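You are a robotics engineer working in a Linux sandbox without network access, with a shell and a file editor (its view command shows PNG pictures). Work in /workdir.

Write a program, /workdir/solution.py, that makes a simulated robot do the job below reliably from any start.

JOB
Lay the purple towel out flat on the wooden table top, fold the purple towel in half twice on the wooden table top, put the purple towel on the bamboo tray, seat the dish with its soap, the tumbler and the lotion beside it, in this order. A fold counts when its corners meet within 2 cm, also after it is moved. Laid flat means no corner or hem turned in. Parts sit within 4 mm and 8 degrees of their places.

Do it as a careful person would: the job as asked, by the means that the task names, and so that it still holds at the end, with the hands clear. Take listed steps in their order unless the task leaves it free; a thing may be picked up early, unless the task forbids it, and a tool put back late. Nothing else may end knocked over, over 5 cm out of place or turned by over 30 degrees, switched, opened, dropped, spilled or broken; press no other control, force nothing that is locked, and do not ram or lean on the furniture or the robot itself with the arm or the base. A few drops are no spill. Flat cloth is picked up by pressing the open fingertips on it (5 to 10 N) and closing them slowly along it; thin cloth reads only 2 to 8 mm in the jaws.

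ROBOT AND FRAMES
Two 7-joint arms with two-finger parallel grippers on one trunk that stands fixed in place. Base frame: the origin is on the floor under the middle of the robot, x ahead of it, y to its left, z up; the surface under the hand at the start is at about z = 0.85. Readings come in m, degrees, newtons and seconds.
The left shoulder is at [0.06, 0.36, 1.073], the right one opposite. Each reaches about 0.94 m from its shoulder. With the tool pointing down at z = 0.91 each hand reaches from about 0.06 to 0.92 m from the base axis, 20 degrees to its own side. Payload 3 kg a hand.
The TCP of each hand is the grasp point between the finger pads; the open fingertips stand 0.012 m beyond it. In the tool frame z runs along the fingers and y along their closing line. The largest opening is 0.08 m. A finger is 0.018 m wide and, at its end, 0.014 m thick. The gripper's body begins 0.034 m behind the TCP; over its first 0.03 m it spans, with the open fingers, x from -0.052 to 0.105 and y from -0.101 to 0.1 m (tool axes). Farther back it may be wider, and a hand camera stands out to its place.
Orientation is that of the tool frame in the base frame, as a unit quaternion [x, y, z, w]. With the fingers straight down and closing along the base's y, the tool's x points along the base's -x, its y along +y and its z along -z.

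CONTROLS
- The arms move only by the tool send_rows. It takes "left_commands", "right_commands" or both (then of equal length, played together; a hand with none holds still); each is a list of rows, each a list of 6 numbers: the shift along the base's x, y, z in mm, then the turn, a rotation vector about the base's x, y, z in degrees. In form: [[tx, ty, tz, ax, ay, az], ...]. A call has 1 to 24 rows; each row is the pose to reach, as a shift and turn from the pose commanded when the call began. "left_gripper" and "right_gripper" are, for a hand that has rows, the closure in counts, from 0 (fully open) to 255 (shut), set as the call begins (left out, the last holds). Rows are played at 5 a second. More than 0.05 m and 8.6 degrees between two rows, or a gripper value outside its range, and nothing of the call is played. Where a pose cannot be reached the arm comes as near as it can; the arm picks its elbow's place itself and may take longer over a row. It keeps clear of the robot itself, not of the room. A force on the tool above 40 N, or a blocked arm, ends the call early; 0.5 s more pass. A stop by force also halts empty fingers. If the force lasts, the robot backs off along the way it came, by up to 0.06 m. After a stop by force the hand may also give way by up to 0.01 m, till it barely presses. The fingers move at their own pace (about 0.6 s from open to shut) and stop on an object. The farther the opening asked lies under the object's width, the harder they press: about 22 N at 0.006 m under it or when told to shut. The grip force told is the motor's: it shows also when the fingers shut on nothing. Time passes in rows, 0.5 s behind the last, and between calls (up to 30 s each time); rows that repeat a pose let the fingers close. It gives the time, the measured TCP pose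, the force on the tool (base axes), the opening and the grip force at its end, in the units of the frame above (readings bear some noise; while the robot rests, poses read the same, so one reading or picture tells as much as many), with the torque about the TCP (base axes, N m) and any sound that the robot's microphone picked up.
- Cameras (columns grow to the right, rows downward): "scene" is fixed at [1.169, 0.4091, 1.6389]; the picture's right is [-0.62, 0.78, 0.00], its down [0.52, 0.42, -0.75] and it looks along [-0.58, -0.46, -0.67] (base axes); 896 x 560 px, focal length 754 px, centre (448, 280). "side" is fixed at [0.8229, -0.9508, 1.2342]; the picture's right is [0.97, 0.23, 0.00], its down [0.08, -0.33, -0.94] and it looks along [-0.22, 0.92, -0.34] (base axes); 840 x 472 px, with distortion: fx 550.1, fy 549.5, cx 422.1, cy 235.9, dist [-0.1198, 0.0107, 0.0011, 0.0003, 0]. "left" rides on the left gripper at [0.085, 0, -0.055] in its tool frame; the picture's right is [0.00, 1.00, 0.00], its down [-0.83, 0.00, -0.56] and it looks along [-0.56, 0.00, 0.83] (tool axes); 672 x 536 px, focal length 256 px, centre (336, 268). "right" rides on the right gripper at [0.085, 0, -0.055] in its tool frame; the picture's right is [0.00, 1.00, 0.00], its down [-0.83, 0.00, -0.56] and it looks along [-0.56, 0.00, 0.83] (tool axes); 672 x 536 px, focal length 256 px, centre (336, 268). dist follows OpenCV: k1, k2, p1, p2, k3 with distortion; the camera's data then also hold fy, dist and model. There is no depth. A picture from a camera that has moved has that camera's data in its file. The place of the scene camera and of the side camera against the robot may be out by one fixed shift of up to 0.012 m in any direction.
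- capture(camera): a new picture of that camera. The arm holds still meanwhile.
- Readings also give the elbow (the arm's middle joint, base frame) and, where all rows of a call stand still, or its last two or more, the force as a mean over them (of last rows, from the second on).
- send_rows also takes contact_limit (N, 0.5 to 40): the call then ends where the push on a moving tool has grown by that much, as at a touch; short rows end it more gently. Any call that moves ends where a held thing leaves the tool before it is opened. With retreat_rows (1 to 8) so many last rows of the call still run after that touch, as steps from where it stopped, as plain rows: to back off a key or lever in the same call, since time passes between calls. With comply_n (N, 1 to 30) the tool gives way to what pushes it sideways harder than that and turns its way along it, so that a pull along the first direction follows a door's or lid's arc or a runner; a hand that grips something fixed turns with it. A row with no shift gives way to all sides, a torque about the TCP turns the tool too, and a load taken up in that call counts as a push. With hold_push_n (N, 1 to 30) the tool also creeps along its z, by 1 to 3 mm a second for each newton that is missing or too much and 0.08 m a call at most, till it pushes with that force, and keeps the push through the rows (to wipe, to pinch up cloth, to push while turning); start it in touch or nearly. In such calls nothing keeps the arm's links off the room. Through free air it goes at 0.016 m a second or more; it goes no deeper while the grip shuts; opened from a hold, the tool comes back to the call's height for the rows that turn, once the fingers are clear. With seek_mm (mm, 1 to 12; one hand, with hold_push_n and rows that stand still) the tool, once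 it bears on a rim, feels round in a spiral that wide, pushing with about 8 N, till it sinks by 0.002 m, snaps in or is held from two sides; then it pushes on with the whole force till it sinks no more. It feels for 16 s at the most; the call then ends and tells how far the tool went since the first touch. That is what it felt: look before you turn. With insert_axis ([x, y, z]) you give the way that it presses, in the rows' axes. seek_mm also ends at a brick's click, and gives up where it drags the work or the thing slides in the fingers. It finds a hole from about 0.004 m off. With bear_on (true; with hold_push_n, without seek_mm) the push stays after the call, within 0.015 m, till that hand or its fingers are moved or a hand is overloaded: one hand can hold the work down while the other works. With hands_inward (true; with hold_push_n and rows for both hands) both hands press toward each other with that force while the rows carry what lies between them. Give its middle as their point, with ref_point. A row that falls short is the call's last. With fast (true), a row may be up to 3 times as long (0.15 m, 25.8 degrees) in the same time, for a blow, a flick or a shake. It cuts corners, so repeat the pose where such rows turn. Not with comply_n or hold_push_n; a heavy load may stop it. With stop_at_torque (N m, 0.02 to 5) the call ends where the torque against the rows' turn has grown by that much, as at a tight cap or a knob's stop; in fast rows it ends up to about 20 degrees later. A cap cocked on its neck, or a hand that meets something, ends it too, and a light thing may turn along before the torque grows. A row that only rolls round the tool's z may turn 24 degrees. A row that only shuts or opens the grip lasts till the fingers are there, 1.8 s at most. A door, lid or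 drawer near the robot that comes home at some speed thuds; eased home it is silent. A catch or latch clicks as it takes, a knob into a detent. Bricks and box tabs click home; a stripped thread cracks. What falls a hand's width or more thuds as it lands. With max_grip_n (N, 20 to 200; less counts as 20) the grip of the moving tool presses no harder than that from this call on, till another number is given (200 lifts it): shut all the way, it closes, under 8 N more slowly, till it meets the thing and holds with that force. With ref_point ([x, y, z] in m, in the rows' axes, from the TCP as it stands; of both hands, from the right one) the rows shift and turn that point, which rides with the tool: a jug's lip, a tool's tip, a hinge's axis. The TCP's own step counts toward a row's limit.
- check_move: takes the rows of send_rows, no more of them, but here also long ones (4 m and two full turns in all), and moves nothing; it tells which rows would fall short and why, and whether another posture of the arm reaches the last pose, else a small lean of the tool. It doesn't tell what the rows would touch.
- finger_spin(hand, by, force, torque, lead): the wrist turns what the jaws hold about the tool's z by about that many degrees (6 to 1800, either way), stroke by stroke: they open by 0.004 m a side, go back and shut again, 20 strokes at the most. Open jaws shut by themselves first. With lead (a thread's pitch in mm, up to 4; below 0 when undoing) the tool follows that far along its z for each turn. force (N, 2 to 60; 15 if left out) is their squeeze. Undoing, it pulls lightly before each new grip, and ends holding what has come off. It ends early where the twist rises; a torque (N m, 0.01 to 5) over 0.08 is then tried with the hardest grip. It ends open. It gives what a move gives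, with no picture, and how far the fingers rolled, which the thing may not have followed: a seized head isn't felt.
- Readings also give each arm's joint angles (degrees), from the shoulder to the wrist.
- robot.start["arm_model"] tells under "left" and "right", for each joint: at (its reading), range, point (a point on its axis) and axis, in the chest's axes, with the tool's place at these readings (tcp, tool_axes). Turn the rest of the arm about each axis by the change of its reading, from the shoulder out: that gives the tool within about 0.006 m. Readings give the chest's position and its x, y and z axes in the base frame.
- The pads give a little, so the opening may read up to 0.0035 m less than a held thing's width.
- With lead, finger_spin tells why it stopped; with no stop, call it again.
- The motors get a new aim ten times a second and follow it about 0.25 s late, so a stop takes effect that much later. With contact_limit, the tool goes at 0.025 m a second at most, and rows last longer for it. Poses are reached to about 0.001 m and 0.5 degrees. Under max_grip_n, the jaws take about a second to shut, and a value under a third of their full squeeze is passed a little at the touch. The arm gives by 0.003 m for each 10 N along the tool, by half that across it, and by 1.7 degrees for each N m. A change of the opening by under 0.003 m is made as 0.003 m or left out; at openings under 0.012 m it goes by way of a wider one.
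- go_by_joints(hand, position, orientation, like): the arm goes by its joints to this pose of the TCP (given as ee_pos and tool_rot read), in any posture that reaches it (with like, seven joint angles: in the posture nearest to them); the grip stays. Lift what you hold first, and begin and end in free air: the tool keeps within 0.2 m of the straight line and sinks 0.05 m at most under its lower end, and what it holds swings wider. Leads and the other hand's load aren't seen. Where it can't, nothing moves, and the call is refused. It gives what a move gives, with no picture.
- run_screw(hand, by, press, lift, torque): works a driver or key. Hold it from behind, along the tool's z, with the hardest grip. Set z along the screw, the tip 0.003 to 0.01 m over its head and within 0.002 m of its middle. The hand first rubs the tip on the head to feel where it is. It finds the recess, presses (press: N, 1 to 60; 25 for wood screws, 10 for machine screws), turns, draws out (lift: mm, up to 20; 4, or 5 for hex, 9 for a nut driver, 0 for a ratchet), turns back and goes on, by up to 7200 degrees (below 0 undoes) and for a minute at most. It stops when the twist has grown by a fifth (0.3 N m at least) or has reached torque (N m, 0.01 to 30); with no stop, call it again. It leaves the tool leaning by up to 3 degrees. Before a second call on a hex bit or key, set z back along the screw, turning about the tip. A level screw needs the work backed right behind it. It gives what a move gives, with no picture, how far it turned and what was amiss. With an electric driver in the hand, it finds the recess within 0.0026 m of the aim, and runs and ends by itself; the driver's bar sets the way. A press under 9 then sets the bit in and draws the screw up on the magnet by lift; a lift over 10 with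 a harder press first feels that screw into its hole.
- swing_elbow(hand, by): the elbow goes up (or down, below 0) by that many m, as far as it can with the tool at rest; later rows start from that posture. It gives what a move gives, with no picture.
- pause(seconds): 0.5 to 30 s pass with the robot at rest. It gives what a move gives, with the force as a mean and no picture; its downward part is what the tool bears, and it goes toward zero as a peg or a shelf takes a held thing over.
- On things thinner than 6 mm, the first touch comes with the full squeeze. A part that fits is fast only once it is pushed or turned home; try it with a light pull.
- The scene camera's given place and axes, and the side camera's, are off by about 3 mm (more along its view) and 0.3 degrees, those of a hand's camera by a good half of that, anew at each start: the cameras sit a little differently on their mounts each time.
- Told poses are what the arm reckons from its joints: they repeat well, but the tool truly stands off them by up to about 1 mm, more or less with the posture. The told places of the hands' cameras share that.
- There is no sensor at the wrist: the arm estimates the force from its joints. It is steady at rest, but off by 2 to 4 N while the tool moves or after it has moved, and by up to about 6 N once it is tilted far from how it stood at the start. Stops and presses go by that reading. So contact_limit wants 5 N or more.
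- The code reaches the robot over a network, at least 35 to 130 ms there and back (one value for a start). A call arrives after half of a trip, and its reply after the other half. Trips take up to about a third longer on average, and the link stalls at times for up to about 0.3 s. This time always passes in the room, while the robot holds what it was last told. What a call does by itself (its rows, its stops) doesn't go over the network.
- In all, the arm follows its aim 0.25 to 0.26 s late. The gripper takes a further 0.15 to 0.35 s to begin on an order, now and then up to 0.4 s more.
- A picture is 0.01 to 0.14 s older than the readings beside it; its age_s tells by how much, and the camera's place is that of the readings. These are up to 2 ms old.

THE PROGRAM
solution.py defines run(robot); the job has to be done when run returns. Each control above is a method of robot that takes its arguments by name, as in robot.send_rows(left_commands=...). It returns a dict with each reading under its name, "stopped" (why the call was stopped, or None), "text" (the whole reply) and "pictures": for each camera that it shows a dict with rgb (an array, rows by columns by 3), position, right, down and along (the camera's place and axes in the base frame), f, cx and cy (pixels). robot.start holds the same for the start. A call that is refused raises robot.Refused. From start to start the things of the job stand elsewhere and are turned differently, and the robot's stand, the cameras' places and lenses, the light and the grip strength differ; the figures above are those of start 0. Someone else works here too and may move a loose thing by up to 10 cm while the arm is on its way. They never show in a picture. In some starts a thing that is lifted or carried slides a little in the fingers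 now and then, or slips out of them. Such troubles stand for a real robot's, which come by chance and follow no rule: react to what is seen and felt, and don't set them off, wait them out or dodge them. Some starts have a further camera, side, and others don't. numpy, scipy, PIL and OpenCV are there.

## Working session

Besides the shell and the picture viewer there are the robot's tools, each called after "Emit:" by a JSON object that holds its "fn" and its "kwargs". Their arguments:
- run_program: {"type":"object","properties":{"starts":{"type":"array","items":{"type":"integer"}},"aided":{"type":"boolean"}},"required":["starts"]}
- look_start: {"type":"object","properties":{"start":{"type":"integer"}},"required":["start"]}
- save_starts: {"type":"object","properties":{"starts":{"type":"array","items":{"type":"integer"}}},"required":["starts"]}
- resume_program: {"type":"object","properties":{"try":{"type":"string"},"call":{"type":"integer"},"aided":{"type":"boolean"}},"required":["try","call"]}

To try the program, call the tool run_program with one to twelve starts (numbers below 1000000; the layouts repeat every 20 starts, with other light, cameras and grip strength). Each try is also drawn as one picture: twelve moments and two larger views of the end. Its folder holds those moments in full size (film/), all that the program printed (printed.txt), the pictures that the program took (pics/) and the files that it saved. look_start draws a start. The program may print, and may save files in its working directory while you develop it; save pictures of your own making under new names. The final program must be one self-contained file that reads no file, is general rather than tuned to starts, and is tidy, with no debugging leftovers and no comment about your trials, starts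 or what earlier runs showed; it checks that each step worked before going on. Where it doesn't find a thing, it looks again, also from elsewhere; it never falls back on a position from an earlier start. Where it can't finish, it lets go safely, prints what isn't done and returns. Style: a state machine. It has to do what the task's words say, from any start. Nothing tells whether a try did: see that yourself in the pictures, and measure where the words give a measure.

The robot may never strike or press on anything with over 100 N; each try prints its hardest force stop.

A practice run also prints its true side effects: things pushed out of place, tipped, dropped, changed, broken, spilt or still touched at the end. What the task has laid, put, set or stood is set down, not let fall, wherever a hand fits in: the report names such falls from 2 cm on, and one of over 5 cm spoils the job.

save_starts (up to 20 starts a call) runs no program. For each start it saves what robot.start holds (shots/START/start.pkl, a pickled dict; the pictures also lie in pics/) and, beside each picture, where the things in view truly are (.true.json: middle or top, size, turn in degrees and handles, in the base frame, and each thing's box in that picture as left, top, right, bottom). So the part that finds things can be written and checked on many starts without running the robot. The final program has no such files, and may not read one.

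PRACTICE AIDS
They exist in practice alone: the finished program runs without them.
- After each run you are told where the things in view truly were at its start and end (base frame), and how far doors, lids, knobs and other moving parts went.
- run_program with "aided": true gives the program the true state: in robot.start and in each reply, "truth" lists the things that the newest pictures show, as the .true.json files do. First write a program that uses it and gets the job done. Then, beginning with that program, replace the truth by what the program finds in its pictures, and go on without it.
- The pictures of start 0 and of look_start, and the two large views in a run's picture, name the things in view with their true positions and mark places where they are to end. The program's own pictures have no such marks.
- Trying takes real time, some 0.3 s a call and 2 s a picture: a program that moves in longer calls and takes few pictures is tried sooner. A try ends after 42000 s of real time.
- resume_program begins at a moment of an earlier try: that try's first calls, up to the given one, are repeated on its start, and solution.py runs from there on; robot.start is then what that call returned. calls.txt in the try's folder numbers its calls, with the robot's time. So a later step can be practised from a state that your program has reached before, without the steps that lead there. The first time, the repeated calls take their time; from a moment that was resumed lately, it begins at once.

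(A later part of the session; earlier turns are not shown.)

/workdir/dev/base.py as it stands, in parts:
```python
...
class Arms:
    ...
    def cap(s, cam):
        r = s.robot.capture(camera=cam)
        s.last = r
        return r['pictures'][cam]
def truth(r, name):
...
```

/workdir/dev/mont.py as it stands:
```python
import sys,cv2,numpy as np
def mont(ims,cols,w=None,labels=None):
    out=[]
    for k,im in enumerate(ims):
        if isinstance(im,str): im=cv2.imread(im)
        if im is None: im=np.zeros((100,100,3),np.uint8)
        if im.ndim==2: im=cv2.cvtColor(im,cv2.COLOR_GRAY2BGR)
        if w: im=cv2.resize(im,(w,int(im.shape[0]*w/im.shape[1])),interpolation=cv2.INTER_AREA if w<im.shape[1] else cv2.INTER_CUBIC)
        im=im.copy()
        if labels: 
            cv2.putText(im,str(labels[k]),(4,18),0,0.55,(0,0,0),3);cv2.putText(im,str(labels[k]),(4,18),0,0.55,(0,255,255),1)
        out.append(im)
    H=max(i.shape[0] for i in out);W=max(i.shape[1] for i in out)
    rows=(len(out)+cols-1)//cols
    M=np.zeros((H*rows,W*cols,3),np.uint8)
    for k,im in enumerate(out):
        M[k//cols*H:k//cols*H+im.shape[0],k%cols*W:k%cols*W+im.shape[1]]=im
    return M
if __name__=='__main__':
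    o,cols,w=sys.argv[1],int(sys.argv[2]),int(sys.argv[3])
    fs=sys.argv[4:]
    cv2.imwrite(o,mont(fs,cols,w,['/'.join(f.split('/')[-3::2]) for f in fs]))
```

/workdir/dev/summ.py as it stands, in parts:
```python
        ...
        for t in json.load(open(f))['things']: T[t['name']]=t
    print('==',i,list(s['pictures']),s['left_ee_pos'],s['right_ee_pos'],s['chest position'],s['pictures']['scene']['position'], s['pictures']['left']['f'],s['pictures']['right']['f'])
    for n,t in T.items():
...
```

Emit:
{"fn": "run_program", "kwargs": {"starts": [2,11,13,6], "aided": true}}

```text
start 2: the program ran to its end; ended at 40 s after 34 calls; force stops 0; side effects: none; picture: runs/004_start2/film.png
truly, at the start (base frame, m): purple towel middle [0.507, 0.228, 0.862], its own corners [[0.495, 0.086, 0.853], [0.501, 0.082, 0.871], [0.569, 0.357, 0.877], [0.498, 0.378, 0.853]], 31% lying open; wooden table top top [0.785, -0.3, 0.85], turned -90.0 degrees; bamboo tray top [0.665, -0.316, 0.856], turned -90.0 degrees; ribbed soap dish middle [0.46, -0.247, 0.864], turned 1.0 degrees; guest soap middle [0.462, -0.351, 0.867], turned -54.0 degrees; teal tumbler middle [0.447, -0.441, 0.894], turned 179.0 degrees; guest lotion bottle middle [0.465, -0.499, 0.894], turned -89.0 degrees; guest goods tray middle [0.462, -0.359, 0.854], turned -89.0 degrees; worn brush head middle [0.898, 0.0, 1.043], turned -90.0 degrees; bamboo guest tray middle [0.665, -0.37, 0.863], turned -90.0 degrees; toothbrush button middle [0.885, 0.0, 0.95], slid to -0.0 (shut 0.0, open 0.003); foundation brush middle [0.81, 0.157, 0.857], turned 87.0 degrees; electric toothbrush middle [0.9, 0.0, 0.925], turned -90.0 degrees; powder brush middle [0.85, 0.157, 0.86], turned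 94.0 degrees; new brush head middle [0.862, -0.05, 0.892], turned 90.0 degrees; pink tablet middle [0.73, 0.314, 0.857], turned 90.0 degrees
truly, at the end (base frame, m): purple towel middle [0.559, 0.175, 0.868], its own corners [[0.644, 0.159, 0.853], [0.567, 0.139, 0.871], [0.747, 0.189, 0.857], [0.406, 0.185, 0.853]], 27% lying open; wooden table top top [0.785, -0.3, 0.85], turned -90.0 degrees; bamboo tray top [0.665, -0.316, 0.856], turned -90.0 degrees; ribbed soap dish middle [0.46, -0.247, 0.864], turned 1.0 degrees; guest soap middle [0.462, -0.351, 0.867], turned -54.0 degrees; teal tumbler middle [0.447, -0.441, 0.894], turned 179.0 degrees; guest lotion bottle middle [0.465, -0.499, 0.894], turned -89.0 degrees; worn brush head middle [0.898, 0.0, 1.043], turned -90.0 degrees; toothbrush button middle [0.885, 0.0, 0.95], slid to -0.0 (shut 0.0, open 0.003); foundation brush middle [0.81, 0.157, 0.857], turned 87.0 degrees; new brush head middle [0.862, -0.05, 0.892], turned 90.0 degrees; pink tablet middle [0.73, 0.314, 0.857], turned 90.0 degrees; powder brush middle [0.85, 0.157, 0.86], turned 94.0 degrees; orange tablet middle [0.709, 0.335, 0.857], turned 90.0 degrees; electric toothbrush middle [0.9, 0.0, 0.925], turned -90.0 degrees; tablet dish middle [0.73, 0.335, 0.857], turned 90.0 degrees
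truly, parts that move: toothbrush button slides from 0 (shut) to 3 (open) mm: -0 at the start, -0 to -0 on the way, -0 at the end
est position: [-0.0002, -0.0001, 1.0729]
chest axes: [[1.0, 0.0, 0.0003], [0.0, 1.0, 0.0001], [-0.0003, -0.0001, 1.0]]
stopped in row 6 (right hand): the force on the tool changed by as much as was asked; the commanded pose now lies on the row's line, as far along as the tool got
press t=14.7 None l p[0.5437, 0.3266, 0.875] F[-0.2, 0.6, 3.7] o0.0062 g11 r p[0.4979, 0.1191, 0.8756] F[-0.5, -2.9, 5.5] o0.0296 g0 real 8996
  OBS pressed [[0.496, 0.086, 0.852], [0.502, 0.082, 0.862], [0.564, 0.336, 0.862], [0.498, 0.378, 0.853]] open 0.3 top 0.885
shut t=21.9 None l p[0.5437, 0.3266, 0.875] F[-0.2, 0.7, 3.7] o0.0062 g12 r p[0.4983, 0.12, 0.875] F[2.6, -1.9, 6.6] o0.0039 g3 real 9109
  OBS shut [[0.497, 0.091, 0.852], [0.504, 0.088, 0.865], [0.564, 0.336, 0.862], [0.498, 0.378, 0.853]] open 0.3 top 0.884
lift t=23.3 stopped in row 4 (right hand): the held thing left the tool; the commanded pose is now the measured one l p[0.5429, 0.3264, 0.9093] F[0.5, 0.5, -1.3] o0.0035 g6 r p[0.4978, 0.1186, 0.9065] F[2.0, -1.3, 0.2] o0.0000 g17 real 9130
  OBS lift [[0.496, 0.087, 0.853], [0.507, 0.081, 0.872], [0.566, 0.346, 0.903], [0.498, 0.379, 0.853]] open 0.31 top 0.903
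high t=26.6 None l p[0.5431, 0.3264, 1.169] F[1.3, 0.3, -0.9] o0.0035 g6 r p[0.4979, 0.1188, 1.1661] F[2.6, -0.2, -1.4] o0.0000 g17 real 9171
  OBS high [[0.559, 0.125, 0.853], [0.581, 0.273, 0.911], [0.579, 0.333, 1.162], [0.505, 0.386, 0.853]] open 0.27 top 1.163
over t=29.8 None l p[0.3847, 0.166, 1.1796] F[0.5, 0.2, -0.3] o0.0035 g6 r p[0.3849, -0.0467, 1.1798] F[1.4, -1.9, -0.6] o0.0000 g16 real 9201
  OBS over [[0.571, 0.147, 0.853], [0.461, 0.109, 0.93], [0.419, 0.181, 1.173], [0.367, 0.218, 0.824]] open 0.19 top 1.173
half t=32.8 None l p[0.5659, 0.1665, 1.0199] F[0.3, 0.2, 0.3] o0.0035 g5 r p[0.5651, -0.0467, 1.0203] F[0.6, -1.7, -0.2] o0.0000 g16 real 9235
  OBS half [[0.572, 0.148, 0.853], [0.48, 0.139, 0.875], [0.58, 0.192, 1.012], [0.341, 0.213, 0.794]] open 0.23 top 1.014
down t=35.7 None l p[0.7253, 0.1667, 0.8716] F[1.4, 0.7, 1.7] o0.0035 g5 r p[0.7247, -0.0461, 0.8714] F[1.6, -0.2, -1.7] o0.0000 g16 real 9263
  OBS down [[0.645, 0.16, 0.853], [0.568, 0.139, 0.87], [0.75, 0.189, 0.866], [0.409, 0.185, 0.853]] open 0.26 top 0.896
up t=39.7 None l p[0.6746, 0.1662, 1.0714] F[1.5, 1.2, -0.7] o0.0394 g0 r p[0.6751, -0.046, 1.0714] F[2.1, -1.5, -2.7] o0.0402 g0 real 9290
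  OBS end [[0.644, 0.159, 0.853], [0.567, 0.139, 0.871], [0.747, 0.189, 0.857], [0.406, 0.185, 0.853]] open 0.27 top 0.896

start 11: the program ran to its end; ended at 35 s after 34 calls; force stops 0; side effects: none; picture: runs/004_start11/film.png
truly, at the start (base frame, m): purple towel middle [0.547, 0.232, 0.862], its own corners [[0.593, 0.096, 0.853], [0.601, 0.095, 0.871], [0.553, 0.375, 0.878], [0.479, 0.365, 0.853]], 31% lying open; wooden table top top [0.785, -0.3, 0.85], turned -90.0 degrees; bamboo tray top [0.665, -0.317, 0.856], turned -90.0 degrees; ribbed soap dish middle [0.467, -0.257, 0.864], turned -3.0 degrees; guest soap middle [0.461, -0.36, 0.867], turned -58.0 degrees; teal tumbler middle [0.457, -0.442, 0.894], turned -93.0 degrees; guest lotion bottle middle [0.453, -0.508, 0.894], turned -93.0 degrees; guest goods tray middle [0.461, -0.368, 0.854], turned -93.0 degrees; bamboo guest tray middle [0.665, -0.37, 0.863], turned -90.0 degrees; foundation brush middle [0.81, 0.157, 0.857], turned 87.0 degrees; pink tablet middle [0.73, 0.314, 0.857], turned 90.0 degrees; worn brush head middle [0.898, 0.0, 1.043], turned -90.0 degrees; orange tablet middle [0.709, 0.335, 0.857], turned 90.0 degrees; tablet dish middle [0.73, 0.335, 0.857], turned 90.0 degrees; toothbrush button middle [0.885, 0.0, 0.95], slid to -0.0 (shut 0.0, open 0.003); powder brush middle [0.85, 0.157, 0.86], turned 94.0 degrees
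truly, at the end (base frame, m): purple towel middle [0.587, 0.06, 0.853], its own corners [[0.409, -0.098, 0.853], [0.762, -0.083, 0.856], [0.762, 0.205, 0.854], [0.41, 0.201, 0.853]], 99% lying open; wooden table top top [0.785, -0.3, 0.85], turned -90.0 degrees; bamboo tray top [0.665, -0.317, 0.856], turned -90.0 degrees; ribbed soap dish middle [0.467, -0.257, 0.864], turned -3.0 degrees; guest soap middle [0.461, -0.36, 0.867], turned -58.0 degrees; teal tumbler middle [0.457, -0.442, 0.894], turned -93.0 degrees; guest lotion bottle middle [0.453, -0.508, 0.894], turned -93.0 degrees; worn brush head middle [0.898, 0.0, 1.043], turned -90.0 degrees; toothbrush button middle [0.885, 0.0, 0.95], slid to -0.0 (shut 0.0, open 0.003); foundation brush middle [0.81, 0.157, 0.857], turned 87.0 degrees; new brush head middle [0.862, -0.05, 0.892], turned 90.0 degrees; pink tablet middle [0.73, 0.314, 0.857], turned 90.0 degrees; orange tablet middle [0.709, 0.335, 0.857], turned 90.0 degrees; tablet dish middle [0.73, 0.335, 0.857], turned 90.0 degrees; powder brush middle [0.85, 0.157, 0.86], turned 94.0 degrees; yellow tablet middle [0.751, 0.335, 0.857], turned 90.0 degrees
truly, parts that move: toothbrush button slides from 0 (shut) to 3 (open) mm: -0 at the start, -0 to -0 on the way, -0 at the end
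2629]
right joints allow a turn about the tool's z of: [200.0, -180.0]
chest position: [-0.0003, -0.0001, 1.0731]
chest axes: [[1.0, 0.0, 0.0002], [0.0, 1.0, 0.0001], [-0.0002, -0.0001, 1.0]]
stopped in row 5 (right hand): the force on the tool changed by as much as was asked; the commanded pose now lies on the row's line, as far along as the tool got
press t=14.2 None l p[0.5297, 0.3504, 0.874] F[-2.1, 0.3, 3.1] o0.0041 g41 r p[0.5757, 0.1112, 0.8764] F[-1.0, -1.3, 5.3] o0.0299 g0 real 8991
  OBS pressed [[0.593, 0.097, 0.852], [0.601, 0.096, 0.865], [0.543, 0.373, 0.861], [0.479, 0.366, 0.853]] open 0.31 top 0.884
shut t=17.4 None l p[0.5297, 0.3504, 0.874] F[-2.1, 0.3, 3.1] o0.0041 g41 r p[0.5753, 0.1116, 0.8761] F[-1.5, 0.7, 6.8] o0.0039 g41 real 9033
  OBS shut [[0.597, 0.098, 0.852], [0.595, 0.095, 0.863], [0.543, 0.373, 0.861], [0.479, 0.366, 0.853]] open 0.3 top 0.884
lift t=19.3 None l p[0.5296, 0.351, 0.9324] F[-0.5, 1.2, -2.6] o0.0041 g41 r p[0.5758, 0.1107, 0.9326] F[0.4, -1.3, -1.0] o0.0039 g41 real 9062
  OBS lift [[0.599, 0.097, 0.853], [0.59, 0.094, 0.906], [0.538, 0.374, 0.908], [0.477, 0.366, 0.853]] open 0.31 top 0.932
high t=22.3 None l p[0.5289, 0.3504, 1.1928] F[0.0, -0.3, -0.1] o0.0041 g41 r p[0.5751, 0.111, 1.1928] F[1.2, -1.2, -1.1] o0.0039 g41 real 9106
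  OBS high [[0.549, 0.079, 0.865], [0.59, 0.094, 1.166], [0.538, 0.373, 1.168], [0.564, 0.371, 0.87]] open 0.14 top 1.192
over t=25.3 None l p[0.3843, 0.1811, 1.1803] F[-0.6, 1.6, -1.1] o0.0041 g41 r p[0.3845, -0.0619, 1.177] F[0.2, 0.2, -0.1] o0.0039 g41 real 9152
  OBS over [[0.401, -0.094, 0.853], [0.397, -0.081, 1.15], [0.397, 0.203, 1.155], [0.39, 0.203, 0.855]] open 0.13 top 1.179
half t=28.1 None l p[0.5648, 0.1817, 1.0206] F[-4.4, -0.3, 1.7] o0.0041 g41 r p[0.5652, -0.0623, 1.0179] F[-0.8, -0.3, -0.3] o0.0039 g40 real 9192
  OBS half [[0.401, -0.095, 0.853], [0.577, -0.081, 0.989], [0.578, 0.203, 0.995], [0.394, 0.202, 0.853]] open 0.63 top 1.019
down t=30.7 None l p[0.7249, 0.1822, 0.8716] F[-2.7, 0.9, -1.4] o0.0041 g41 r p[0.7248, -0.0625, 0.8687] F[-0.3, -0.5, -0.3] o0.0039 g41 real 9232
  OBS down [[0.409, -0.098, 0.853], [0.742, -0.081, 0.853], [0.74, 0.203, 0.853], [0.41, 0.201, 0.853]] open 0.96 top 0.871
up t=34.3 None l p[0.6755, 0.1818, 1.0712] F[-2.0, 0.9, -1.5] o0.0400 g0 r p[0.6752, -0.0622, 1.068] F[-0.6, -1.1, -0.2] o0.0398 g0 real 9262
  OBS end [[0.409, -0.098, 0.853], [0.762, -0.083, 0.856], [0.762, 0.205, 0.854], [0.41, 0.201, 0.853]] open 0.99 top 0.861

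start 13: the program ran to its end; ended at 30 s after 28 calls; force stops 0; side effects: none; picture: runs/004_start13/film.png
truly, at the start (base frame, m): purple towel middle [0.53, 0.363, 0.862], its own corners [[0.511, 0.222, 0.853], [0.517, 0.217, 0.871], [0.599, 0.489, 0.877], [0.529, 0.513, 0.853]], 31% lying open; wooden table top top [0.785, -0.2, 0.85], turned -90.0 degrees; bamboo tray top [0.665, -0.217, 0.856], turned -90.0 degrees; ribbed soap dish middle [0.443, -0.162, 0.864], turned 2.0 degrees; guest soap middle [0.44, -0.243, 0.867], turned 98.0 degrees; teal tumbler middle [0.449, -0.348, 0.894], turned -88.0 degrees; guest lotion bottle middle [0.444, -0.42, 0.894], turned -165.0 degrees; worn brush head middle [0.898, 0.1, 1.043], turned -90.0 degrees; toothbrush button middle [0.885, 0.1, 0.95], slid to -0.0 (shut 0.0, open 0.003); foundation brush middle [0.81, 0.257, 0.857], turned 87.0 degrees; electric toothbrush middle [0.9, 0.1, 0.925], turned -90.0 degrees; new brush head middle [0.862, 0.05, 0.892], turned 90.0 degrees; powder brush middle [0.85, 0.257, 0.86], turned 94.0 degrees; guest goods tray middle [0.447, -0.274, 0.854], turned -88.0 degrees; pink tablet middle [0.73, 0.414, 0.857], turned 90.0 degrees; bamboo guest tray middle [0.665, -0.27, 0.863], turned -90.0 degrees
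truly, at the end (base frame, m): purple towel middle [0.618, 0.146, 0.865], its own corners [[0.477, 0.198, 0.853], [0.623, 0.1, 0.853], [0.642, 0.2, 0.853], [0.477, 0.171, 0.859]], 34% lying open; wooden table top top [0.785, -0.2, 0.85], turned -90.0 degrees; bamboo tray top [0.665, -0.217, 0.856], turned -90.0 degrees; ribbed soap dish middle [0.443, -0.162, 0.864], turned 2.0 degrees; guest soap middle [0.44, -0.243, 0.867], turned 98.0 degrees; teal tumbler middle [0.449, -0.348, 0.894], turned -88.0 degrees; guest lotion bottle middle [0.444, -0.42, 0.894], turned -165.0 degrees; worn brush head middle [0.898, 0.1, 1.043], turned -90.0 degrees; toothbrush button middle [0.885, 0.1, 0.95], slid to -0.0 (shut 0.0, open 0.003); foundation brush middle [0.81, 0.257, 0.857], turned 87.0 degrees; electric toothbrush middle [0.9, 0.1, 0.925], turned -90.0 degrees; new brush head middle [0.862, 0.05, 0.892], turned 90.0 degrees; powder brush middle [0.85, 0.257, 0.86], turned 94.0 degrees; pink tablet middle [0.73, 0.414, 0.857], turned 90.0 degrees; guest goods tray middle [0.447, -0.274, 0.854], turned -88.0 degrees; orange tablet middle [0.709, 0.435, 0.857], turned 90.0 degrees
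truly, parts that move: toothbrush button slides from 0 (shut) to 3 (open) mm: -0 at the start, -0 to -0 on the way, -0 at the end; brush washer start button slides from 0 (shut) to 3 (open) mm: -0 at the start, -0 to -0 on the way, -0 at the end
ght_elbow: [0.0312, -0.3552, 1.3981]
left joints allow a turn about the tool's z of: [200.0, -140.0]
chest position: [-0.0001, 0.0001, 1.073]
chest axes: [[1.0, 0.0, 0.0002], [0.0, 1.0, 0.0001], [-0.0002, -0.0001, 1.0]]
stopped in row 6 (left hand): the force on the tool changed by as much as was asked; the commanded pose now lies on the row's line, as far along as the tool got
press t=6.3 None l p[0.5508, 0.3553, 0.8732] F[-2.1, -0.4, 6.8] o0.0307 g0 r p[0.5073, -0.2966, 1.1852] F[-0.7, -0.4, -0.2] o0.0800 g0 real 8895
  OBS pressed [[0.511, 0.222, 0.853], [0.517, 0.217, 0.871], [0.599, 0.488, 0.878], [0.529, 0.513, 0.853]] open 0.31 top 0.883
shut t=13.3 None l p[0.5509, 0.3549, 0.8729] F[-0.6, -1.3, 7.0] o0.0070 g7 r p[0.5074, -0.2966, 1.1851] F[-0.6, -0.4, -0.4] o0.0800 g0 real 9006
  OBS shut [[0.515, 0.229, 0.853], [0.522, 0.225, 0.871], [0.602, 0.477, 0.879], [0.528, 0.513, 0.853]] open 0.3 top 0.885
lift t=15.2 None l p[0.5499, 0.3553, 0.9302] F[-0.3, -0.3, -1.4] o0.0064 g6 r p[0.5077, -0.2965, 1.185] F[-0.2, -0.2, -0.2] o0.0800 g0 real 9033
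  OBS lift [[0.516, 0.23, 0.853], [0.525, 0.233, 0.869], [0.595, 0.472, 0.879], [0.528, 0.513, 0.853]] open 0.28 top 0.931
high t=18.0 None l p[0.5498, 0.3554, 1.1909] F[0.2, 0.3, -0.5] o0.0064 g5 r p[0.5077, -0.2965, 1.185] F[-0.4, 0.3, -1.0] o0.0800 g0 real 9070
  OBS high [[0.58, 0.363, 0.91], [0.545, 0.323, 1.048], [0.584, 0.418, 1.062], [0.561, 0.379, 0.92]] open 0.13 top 1.191
over t=20.9 None l p[0.3839, 0.1601, 1.177] F[0.0, 0.5, -0.4] o0.0061 g5 r p[0.5077, -0.2965, 1.185] F[-0.4, 0.6, -0.2] o0.0800 g0 real 9104
  OBS over [[0.414, 0.17, 0.897], [0.394, 0.124, 1.035], [0.401, 0.231, 1.05], [0.393, 0.18, 0.906]] open 0.13 top 1.176
half t=23.6 None l p[0.5645, 0.1596, 1.0166] F[-1.1, -1.3, 0.2] o0.0061 g4 r p[0.5074, -0.2966, 1.1852] F[-1.1, 0.2, -0.2] o0.0800 g0 real 9138
  OBS half [[0.474, 0.187, 0.853], [0.568, 0.116, 0.876], [0.581, 0.196, 0.876], [0.455, 0.2, 0.869]] open 0.16 top 1.015
down t=26.6 None l p[0.7243, 0.1604, 0.8694] F[-1.0, -1.0, 1.9] o0.0043 g20 r p[0.5075, -0.2966, 1.1851] F[-0.7, 0.1, 0.7] o0.0800 g0 real 9174
  OBS down [[0.477, 0.198, 0.853], [0.624, 0.1, 0.853], [0.642, 0.2, 0.853], [0.477, 0.171, 0.859]] open 0.33 top 0.9
up t=30.1 None l p[0.6746, 0.1609, 1.0691] F[0.0, -0.2, -0.1] o0.0394 g0 r p[0.5078, -0.2964, 1.185] F[0.2, 0.4, 0.1] o0.0800 g0 real 9204
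  OBS end [[0.477, 0.198, 0.853], [0.623, 0.1, 0.853], [0.642, 0.2, 0.853], [0.477, 0.171, 0.859]] open 0.34 top 0.902

start 6: the program ran to its end; ended at 28 s after 28 calls; force stops 0; side effects: none; picture: runs/004_start6/film.png
truly, at the start (base frame, m): purple towel middle [0.517, 0.452, 0.862], its own corners [[0.513, 0.309, 0.853], [0.519, 0.306, 0.871], [0.573, 0.584, 0.878], [0.5, 0.601, 0.853]], 30% lying open; wooden table top top [0.785, -0.15, 0.85], turned -90.0 degrees; bamboo tray top [0.665, -0.167, 0.856], turned -90.0 degrees; ribbed soap dish middle [0.47, -0.107, 0.864], turned -5.0 degrees; guest soap middle [0.462, -0.211, 0.867], turned -60.0 degrees; teal tumbler middle [0.455, -0.293, 0.894], turned -95.0 degrees; guest lotion bottle middle [0.45, -0.358, 0.894], turned -95.0 degrees; guest goods tray middle [0.461, -0.219, 0.854], turned -95.0 degrees; bamboo guest tray middle [0.665, -0.22, 0.863], turned -90.0 degrees; worn brush head middle [0.898, 0.15, 1.043], turned -90.0 degrees; toothbrush button middle [0.885, 0.15, 0.95], slid to -0.0 (shut 0.0, open 0.003); foundation brush middle [0.81, 0.307, 0.857], turned 87.0 degrees; new brush head middle [0.862, 0.1, 0.892], turned 90.0 degrees; electric toothbrush middle [0.9, 0.15, 0.925], turned -90.0 degrees; powder brush middle [0.85, 0.307, 0.86], turned 94.0 degrees; pink tablet middle [0.73, 0.464, 0.857], turned 90.0 degrees
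truly, at the end (base frame, m): purple towel middle [0.57, 0.202, 0.864], its own corners [[0.386, 0.207, 0.853], [0.647, 0.197, 0.852], [0.668, 0.19, 0.853], [0.529, 0.263, 0.853]], 40% lying open; wooden table top top [0.785, -0.15, 0.85], turned -90.0 degrees; bamboo tray top [0.665, -0.167, 0.856], turned -90.0 degrees; ribbed soap dish middle [0.47, -0.107, 0.864], turned -5.0 degrees; guest soap middle [0.462, -0.211, 0.867], turned -60.0 degrees; teal tumbler middle [0.455, -0.293, 0.894], turned -95.0 degrees; guest lotion bottle middle [0.45, -0.358, 0.894], turned -95.0 degrees; worn brush head middle [0.898, 0.15, 1.043], turned -90.0 degrees; toothbrush button middle [0.885, 0.15, 0.95], slid to -0.0 (shut 0.0, open 0.003); foundation brush middle [0.81, 0.307, 0.857], turned 87.0 degrees; electric toothbrush middle [0.9, 0.15, 0.925], turned -90.0 degrees; new brush head middle [0.862, 0.1, 0.892], turned 90.0 degrees; powder brush middle [0.85, 0.307, 0.86], turned 94.0 degrees; guest goods tray middle [0.461, -0.219, 0.854], turned -95.0 degrees; bamboo guest tray middle [0.665, -0.22, 0.863], turned -90.0 degrees; pink tablet middle [0.73, 0.464, 0.857], turned 90.0 degrees
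truly, parts that move: toothbrush button slides from 0 (shut) to 3 (open) mm: -0 at the start, -0 to -0 on the way, -0 at the end; brush washer start button slides from 0 (shut) to 3 (open) mm: -0 at the start, -0 to -0 on the way, -0 at the end
18.9]
right_elbow: [0.1009, -0.342, 1.3969]
left joints allow a turn about the tool's z of: [100.0, -270.0]
chest position: [-0.0002, 0.0001, 1.073]
chest axes: [[1.0, 0.0, 0.0002], [0.0, 1.0, 0.0001], [-0.0002, -0.0001, 1.0]]
stopped in row 6 (left hand): the force on the tool changed by as much as was asked; the commanded pose now lies on the row's line, as far along as the tool got
press t=7.7 None l p[0.5289, 0.4482, 0.8741] F[-1.1, -0.3, 6.0] o0.0303 g1 r p[0.5542, -0.186, 1.1657] F[0.1, -0.3, 1.5] o0.0801 g0 real 8901
  OBS pressed [[0.512, 0.31, 0.853], [0.519, 0.306, 0.871], [0.573, 0.584, 0.877], [0.5, 0.601, 0.853]] open 0.3 top 0.883
shut t=11.2 None l p[0.5286, 0.4484, 0.873] F[-2.7, 1.5, 7.2] o0.0042 g35 r p[0.5541, -0.1861, 1.1657] F[0.5, -0.3, 1.5] o0.0801 g0 real 8961
  OBS shut [[0.512, 0.31, 0.853], [0.52, 0.306, 0.871], [0.574, 0.58, 0.879], [0.499, 0.6, 0.853]] open 0.3 top 0.884
lift t=13.0 None l p[0.5285, 0.4487, 0.9302] F[-0.2, 0.6, -1.2] o0.0042 g35 r p[0.5545, -0.1859, 1.1656] F[0.6, -0.2, 1.4] o0.0801 g0 real 8986
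  OBS lift [[0.512, 0.31, 0.853], [0.536, 0.318, 0.871], [0.586, 0.564, 0.882], [0.499, 0.6, 0.853]] open 0.31 top 0.927
high t=16.0 None l p[0.5276, 0.4484, 1.1905] F[0.0, 2.1, -1.1] o0.0042 g35 r p[0.5544, -0.1859, 1.1656] F[2.0, -0.1, 1.1] o0.0801 g0 real 9021
  OBS high [[0.492, 0.379, 0.853], [0.559, 0.46, 1.078], [0.591, 0.493, 1.087], [0.557, 0.483, 0.853]] open 0.14 top 1.187
over t=19.1 None l p[0.3844, 0.2096, 1.1771] F[0.1, 2.7, -1.2] o0.0042 g35 r p[0.5545, -0.1858, 1.1656] F[1.4, -1.2, 1.2] o0.0801 g0 real 9062
  OBS over [[0.372, 0.245, 0.853], [0.416, 0.233, 1.068], [0.443, 0.265, 1.075], [0.446, 0.283, 0.853]] open 0.14 top 1.174
half t=21.8 None l p[0.5649, 0.2097, 1.0173] F[0.8, -0.4, -1.2] o0.0042 g35 r p[0.5541, -0.186, 1.1658] F[2.0, -1.0, 0.8] o0.0801 g0 real 9101
  OBS half [[0.375, 0.242, 0.853], [0.582, 0.212, 0.895], [0.595, 0.221, 0.894], [0.46, 0.264, 0.853]] open 0.25 top 1.014
down t=24.4 None l p[0.7249, 0.2102, 0.8703] F[-0.8, -0.3, 0.5] o0.0042 g35 r p[0.554, -0.186, 1.1659] F[3.0, -0.3, 0.7] o0.0801 g0 real 9138
  OBS down [[0.386, 0.208, 0.853], [0.652, 0.195, 0.852], [0.675, 0.19, 0.852], [0.53, 0.263, 0.853]] open 0.4 top 0.886
up t=27.7 None l p[0.6741, 0.2101, 1.069] F[-0.1, 2.0, -1.3] o0.0402 g0 r p[0.5546, -0.1859, 1.1656] F[3.6, 1.0, 0.7] o0.0801 g0 real 9173
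  OBS end [[0.386, 0.207, 0.853], [0.647, 0.197, 0.852], [0.668, 0.19, 0.853], [0.529, 0.263, 0.853]] open 0.4 top 0.886
```

```bash
cd /workdir; ls runs/004_start11/pics/*.png | xargs -n1 basename | tr '\n' ' '; python3 dev/mont.py /tmp/m1.png 4 480 $(ls runs/004_start11/pics/*.png | sed -n '5,11p;12,13p;15p;17p;19,20p;21,23p'); grep -v "^[a-z]*_\|chest\|joints\|^time" runs/004_start11/printed.txt | head -12 | cut -c1-200; cat runs/004_start11/calls.txt | tr '\n' ';'
```

```text
000_left.png 000_right.png 000_scene.png 000_side.png 006_left.png 008_left.png 012_right.png 014_right.png 017_scene.png 018_left.png 019_right.png 021_scene.png 022_side.png 024_scene.png 025_side.png 027_scene.png 028_side.png 030_scene.png 031_side.png 032_left.png 035_scene.png 036_side.png 037_left.png variant 1
above t=3.6 None l p[0.5281, 0.3502, 0.9704] F[-3.2, -0.1, -0.6] o0.0304 g0 r p[0.5758, 0.1109, 0.9702] F[-0.1, -1.3, -2.2] o0.0299 g0 real 8852
near t=4.6 None l p[0.5287, 0.3503, 0.8951] F[-2.8, -0.1, -1.9] o0.0304 g0 r p[0.5753, 0.1112, 0.8953] F[-0.5, -0.2, 0.8] o0.0299 g0 real 8858
touch t=6.3 stopped in row 6 (left hand): the force on the tool changed by as much as was asked; the commanded pose now lies on the row's line, as far along as the tool got l p[0.5288, 0.3504, 0.8759]
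stopped in row 6 (left hand): the force on the tool changed by as much as was asked; the commanded pose now lies on the row's line, as far along as the tool got
press t=7.7 None l p[0.529, 0.3506, 0.8734] F[-2.9, 2.6, 7.4] o0.0306 g0 r p[0.5755, 0.1109, 0.8952] F[-0.1, 0.0, -1.8] o0.0299 g0 real 8897
  OBS pressed [[0.593, 0.096, 0.853], [0.601, 0.095, 0.871], [0.555, 0.375, 0.861], [0.479, 0.365, 0.853]] open 0.31 top 0.884
shut t=11.1 None l p[0.5296, 0.3504, 0.8724] F[-0.9, 2.0, 6.9] o0.0041 g42 r p[0.5755, 0.1109, 0.8952] F[0.0, 0.1, -2.0] o0.0299 g0 real 8944
  OBS shut [[0.593, 0.096, 0.853], [0.601, 0.095, 0.871], [0.543, 0.373, 0.86], [0.479, 0.366, 0.853]] open 0.3 top 0.885
touch t=12.8 stopped in row 5 (right hand): the force on the tool changed by as much as was asked; the commanded pose now lies on the row's line, as far along as the tool got l p[0.5296, 0.3504, 0.874
stopped in row 5 (right hand): the force on the tool changed by as much as was asked; the commanded pose now lies on the row's line, as far along as the tool got
press t=14.2 None l p[0.5297, 0.3504, 0.874] F[-2.1, 0.3, 3.1] o0.0041 g41 r p[0.5757, 0.1112, 0.8764] F[-1.0, -1.3, 5.3] o0.0299 g0 real 8991
1 3.6 s send_rows;2 4.6 s send_rows;3 6.3 s send_rows;4 7.7 s send_rows;5 7.7 s capture;6 11.1 s send_rows;7 11.2 s capture;8 12.8 s send_rows;9 14.2 s send_rows;10 14.2 s capture;11 17.4 s send_rows;12 17.5 s capture;13 19.3 s send_rows;14 19.3 s capture;15 19.4 s capture;16 19.5 s capture;17 22.3 s send_rows;18 22.3 s capture;19 22.4 s capture;20 25.3 s send_rows;21 25.4 s capture;22 25.5 s capture;23 28.1 s send_rows;24 28.1 s capture;25 28.2 s capture;26 30.7 s send_rows;27 30.8 s capture;28 30.9 s capture;29 31.0 s capture;30 32.5 s send_rows;31 34.3 s send_rows;32 34.4 s capture;33 34.4 s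 capture;34 34.5 s capture;
```

View /tmp/m1.png

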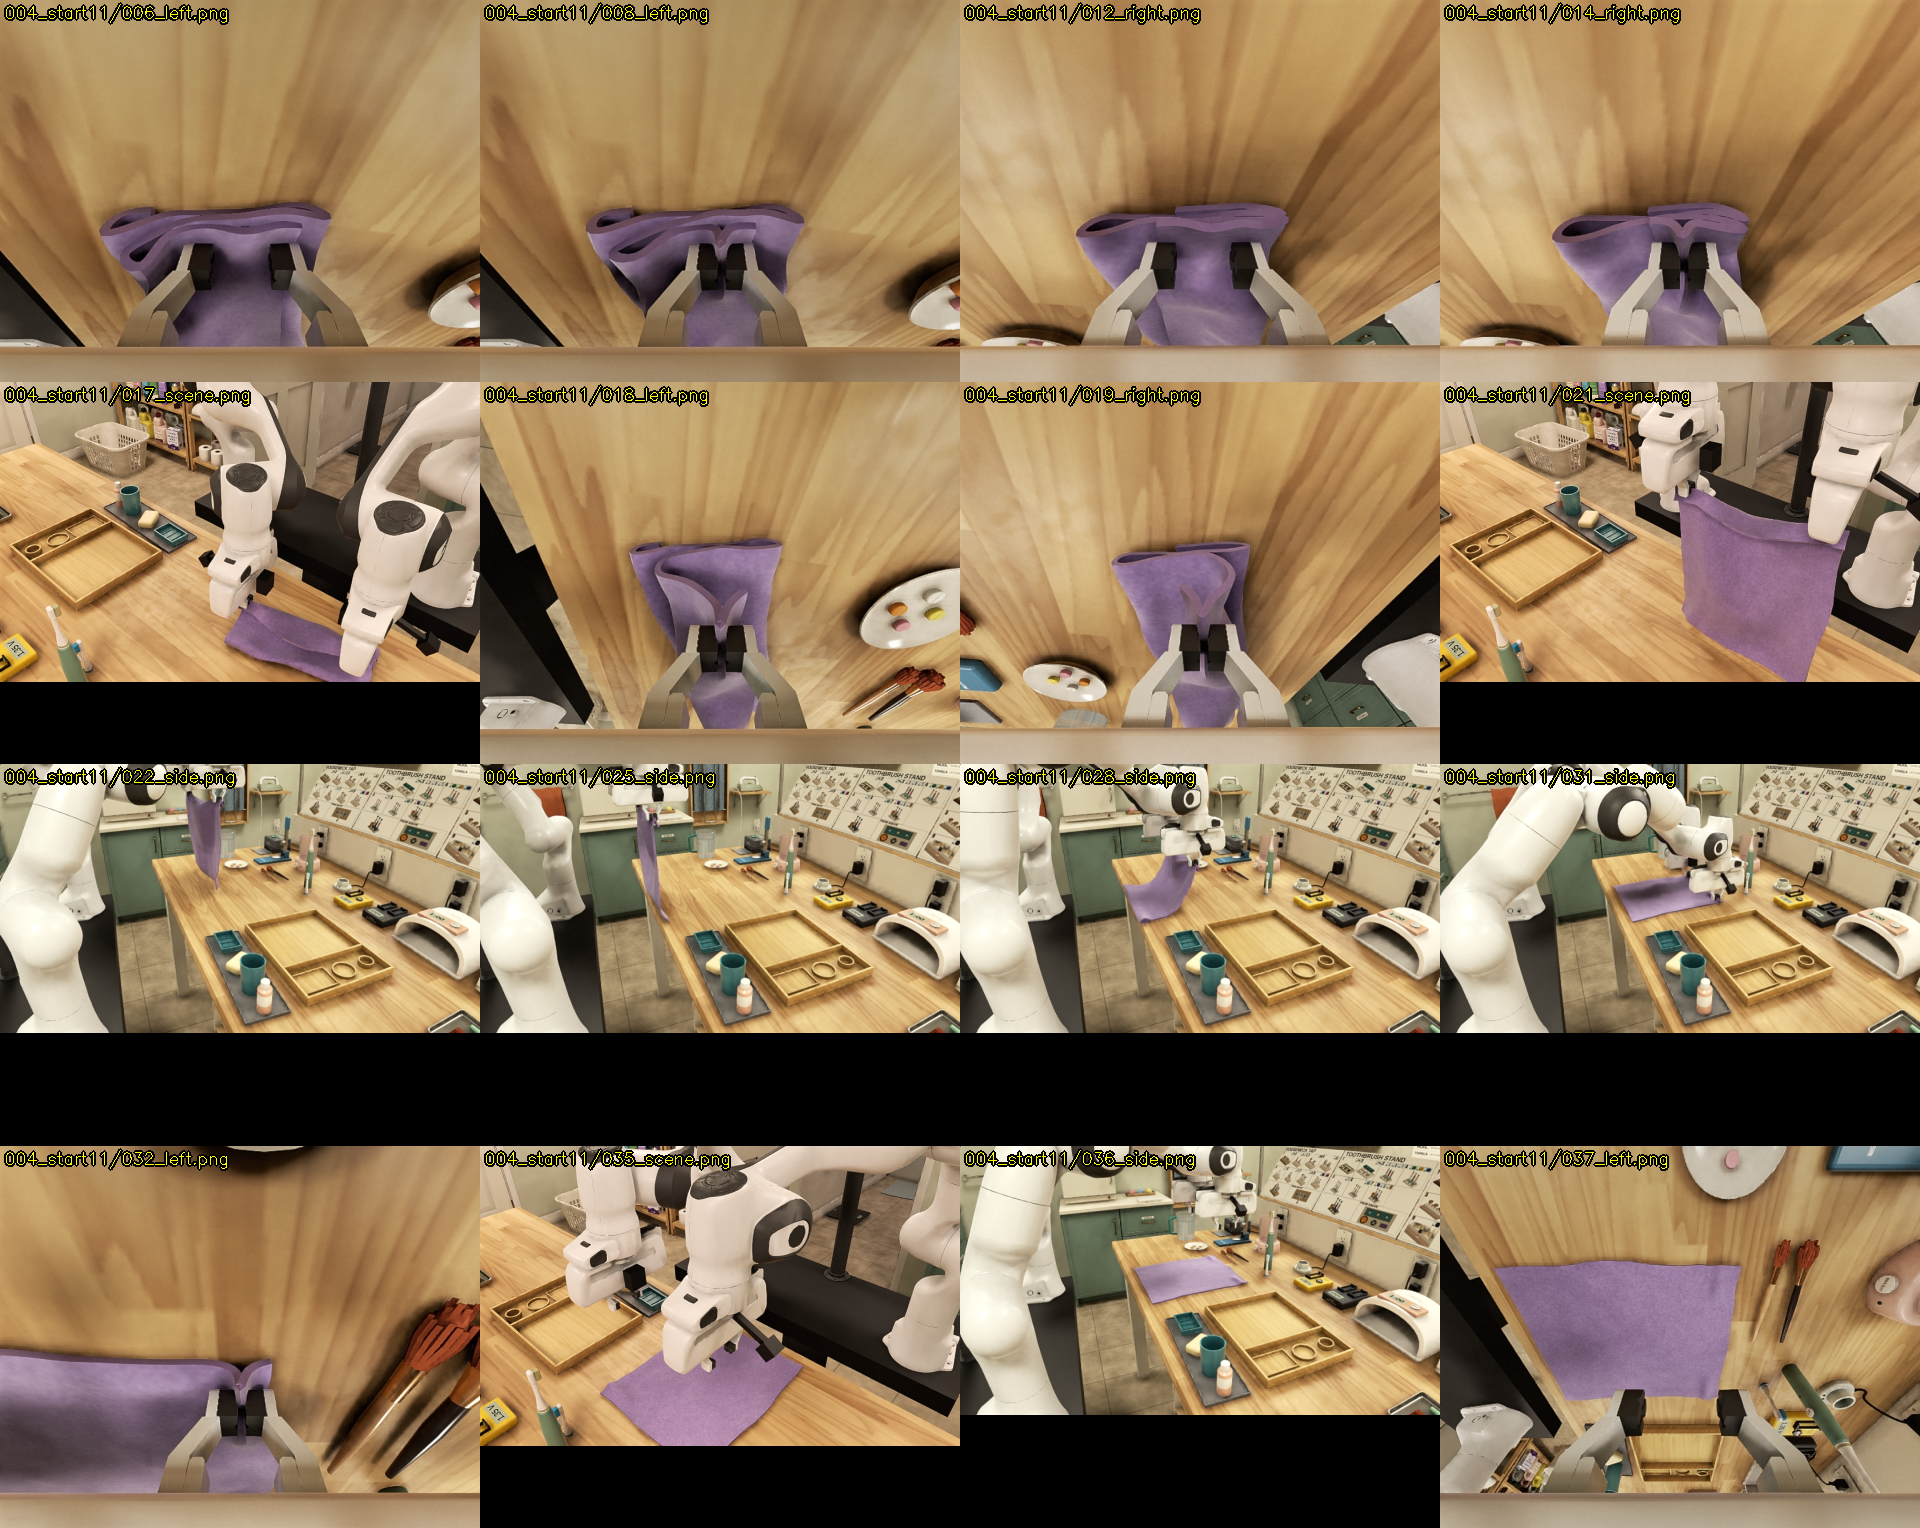

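Emit:
{"fn": "save_starts", "kwargs": {"starts": [31,51,71,91,111,131,151,171,191,211,231,32,52,25,45]}}

```text
shots/31: start.pkl, pics/000_scene.true.json, pics/000_right.true.json, pics/000_left.true.json, pics/000_side.true.json
shots/51: start.pkl, pics/000_scene.true.json, pics/000_right.true.json, pics/000_left.true.json, pics/000_side.true.json
shots/71: start.pkl, pics/000_scene.true.json, pics/000_right.true.json, pics/000_left.true.json, pics/000_side.true.json
shots/91: start.pkl, pics/000_scene.true.json, pics/000_right.true.json, pics/000_left.true.json, pics/000_side.true.json
shots/111: start.pkl, pics/000_scene.true.json, pics/000_right.true.json, pics/000_left.true.json, pics/000_side.true.json
shots/131: start.pkl, pics/000_scene.true.json, pics/000_right.true.json, pics/000_left.true.json, pics/000_side.true.json
shots/151: start.pkl, pics/000_scene.true.json, pics/000_right.true.json, pics/000_left.true.json, pics/000_side.true.json
shots/171: start.pkl, pics/000_scene.true.json, pics/000_right.true.json, pics/000_left.true.json, pics/000_side.true.json
shots/191: start.pkl, pics/000_scene.true.json, pics/000_right.true.json, pics/000_left.true.json, pics/000_side.true.json
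shots/211: start.pkl, pics/000_scene.true.json, pics/000_right.true.json, pics/000_left.true.json, pics/000_side.true.json
shots/231: start.pkl, pics/000_scene.true.json, pics/000_right.true.json, pics/000_left.true.json, pics/000_side.true.json
shots/32: start.pkl, pics/000_scene.true.json, pics/000_right.true.json, pics/000_left.true.json, pics/000_side.true.json
shots/52: start.pkl, pics/000_scene.true.json, pics/000_right.true.json, pics/000_left.true.json, pics/000_side.true.json
shots/25: start.pkl, pics/000_scene.true.json, pics/000_right.true.json, pics/000_left.true.json, pics/000_side.true.json
shots/45: start.pkl, pics/000_scene.true.json, pics/000_right.true.json, pics/000_left.true.json, pics/000_side.true.json
```

```bash
cd /workdir; cat > dev/ids.py <<'E'
import pickle,glob,json,os
D={}
for f in glob.glob('shots/*/start.pkl'):
    s=pickle.load(open(f,'rb')); i=int(f.split('/')[1])
    k=tuple(round(float(x),4) for x in list(s['pictures']['scene']['position'])+[s['left_ee_pos'][0]])
    D[k]=i
open('dev/idmap.py','w').write('IDS = '+repr(D)+'''
def start_id(robot):
    s = robot.start
    return IDS.get(tuple(round(float(x), 4) for x in list(s['pictures']['scene']['position']) + [s['left_ee_pos'][0]]))
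''')
print(len(D))
E
python3 dev/ids.py; python3 - <<'E'
import pickle,json
for i in (11,31,51,71,91,12,32,52):
    s=pickle.load(open(f'shots/{i}/start.pkl','rb'))
    T={t['name']:t for t in json.load(open(f'shots/{i}/pics/000_right.true.json'))['things']}
    print(i,list(s['pictures']),s['pictures']['scene']['position'],s['left_ee_pos'],T['purple towel']['centre'],T['wooden table top']['top'],T['guest lotion bottle']['centre'])
E
```

```text
35
11 ['scene', 'right', 'left', 'side'] [1.0373 0.5074 1.5282] [0.5781, 0.1219, 1.0988] [0.547, 0.232, 0.862] [0.785, -0.3, 0.85] [0.453, -0.508, 0.894]
31 ['scene', 'right', 'left', 'side'] [1.4512 0.2178 1.8381] [0.5221, 0.1237, 1.1674] [0.547, 0.232, 0.862] [0.785, -0.3, 0.85] [0.453, -0.508, 0.894]
51 ['scene', 'right', 'left', 'side'] [ 1.1298 -0.0944  1.7124] [0.6367, 0.1328, 1.1601] [0.547, 0.232, 0.862] [0.785, -0.3, 0.85] [0.453, -0.508, 0.894]
71 ['scene', 'right', 'left', 'side'] [1.0413 0.3353 1.6711] [0.4089, 0.033, 1.0975] [0.547, 0.232, 0.862] [0.785, -0.3, 0.85] [0.453, -0.508, 0.894]
91 ['scene', 'right', 'left', 'side'] [ 1.0307 -0.4562  1.6829] [0.5081, 0.1292, 1.1723] [0.547, 0.232, 0.862] [0.785, -0.3, 0.85] [0.453, -0.508, 0.894]
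12 ['scene', 'right', 'left', 'side'] [1.2512 0.1742 1.7332] [0.5733, 0.3317, 1.1616] [0.683, 0.444, 0.862] [0.935, -0.1, 0.85] [0.603, -0.315, 0.894]
32 ['scene', 'right', 'left', 'side'] [1.1768 0.4769 1.7104] [0.4845, 0.2567, 1.1134] [0.683, 0.444, 0.862] [0.935, -0.1, 0.85] [0.603, -0.315, 0.894]
52 ['scene', 'right', 'left', 'side'] [1.3114 0.2525 1.6668] [0.469, 0.25, 1.1434] [0.683, 0.444, 0.862] [0.935, -0.1, 0.85] [0.603, -0.315, 0.894]
```

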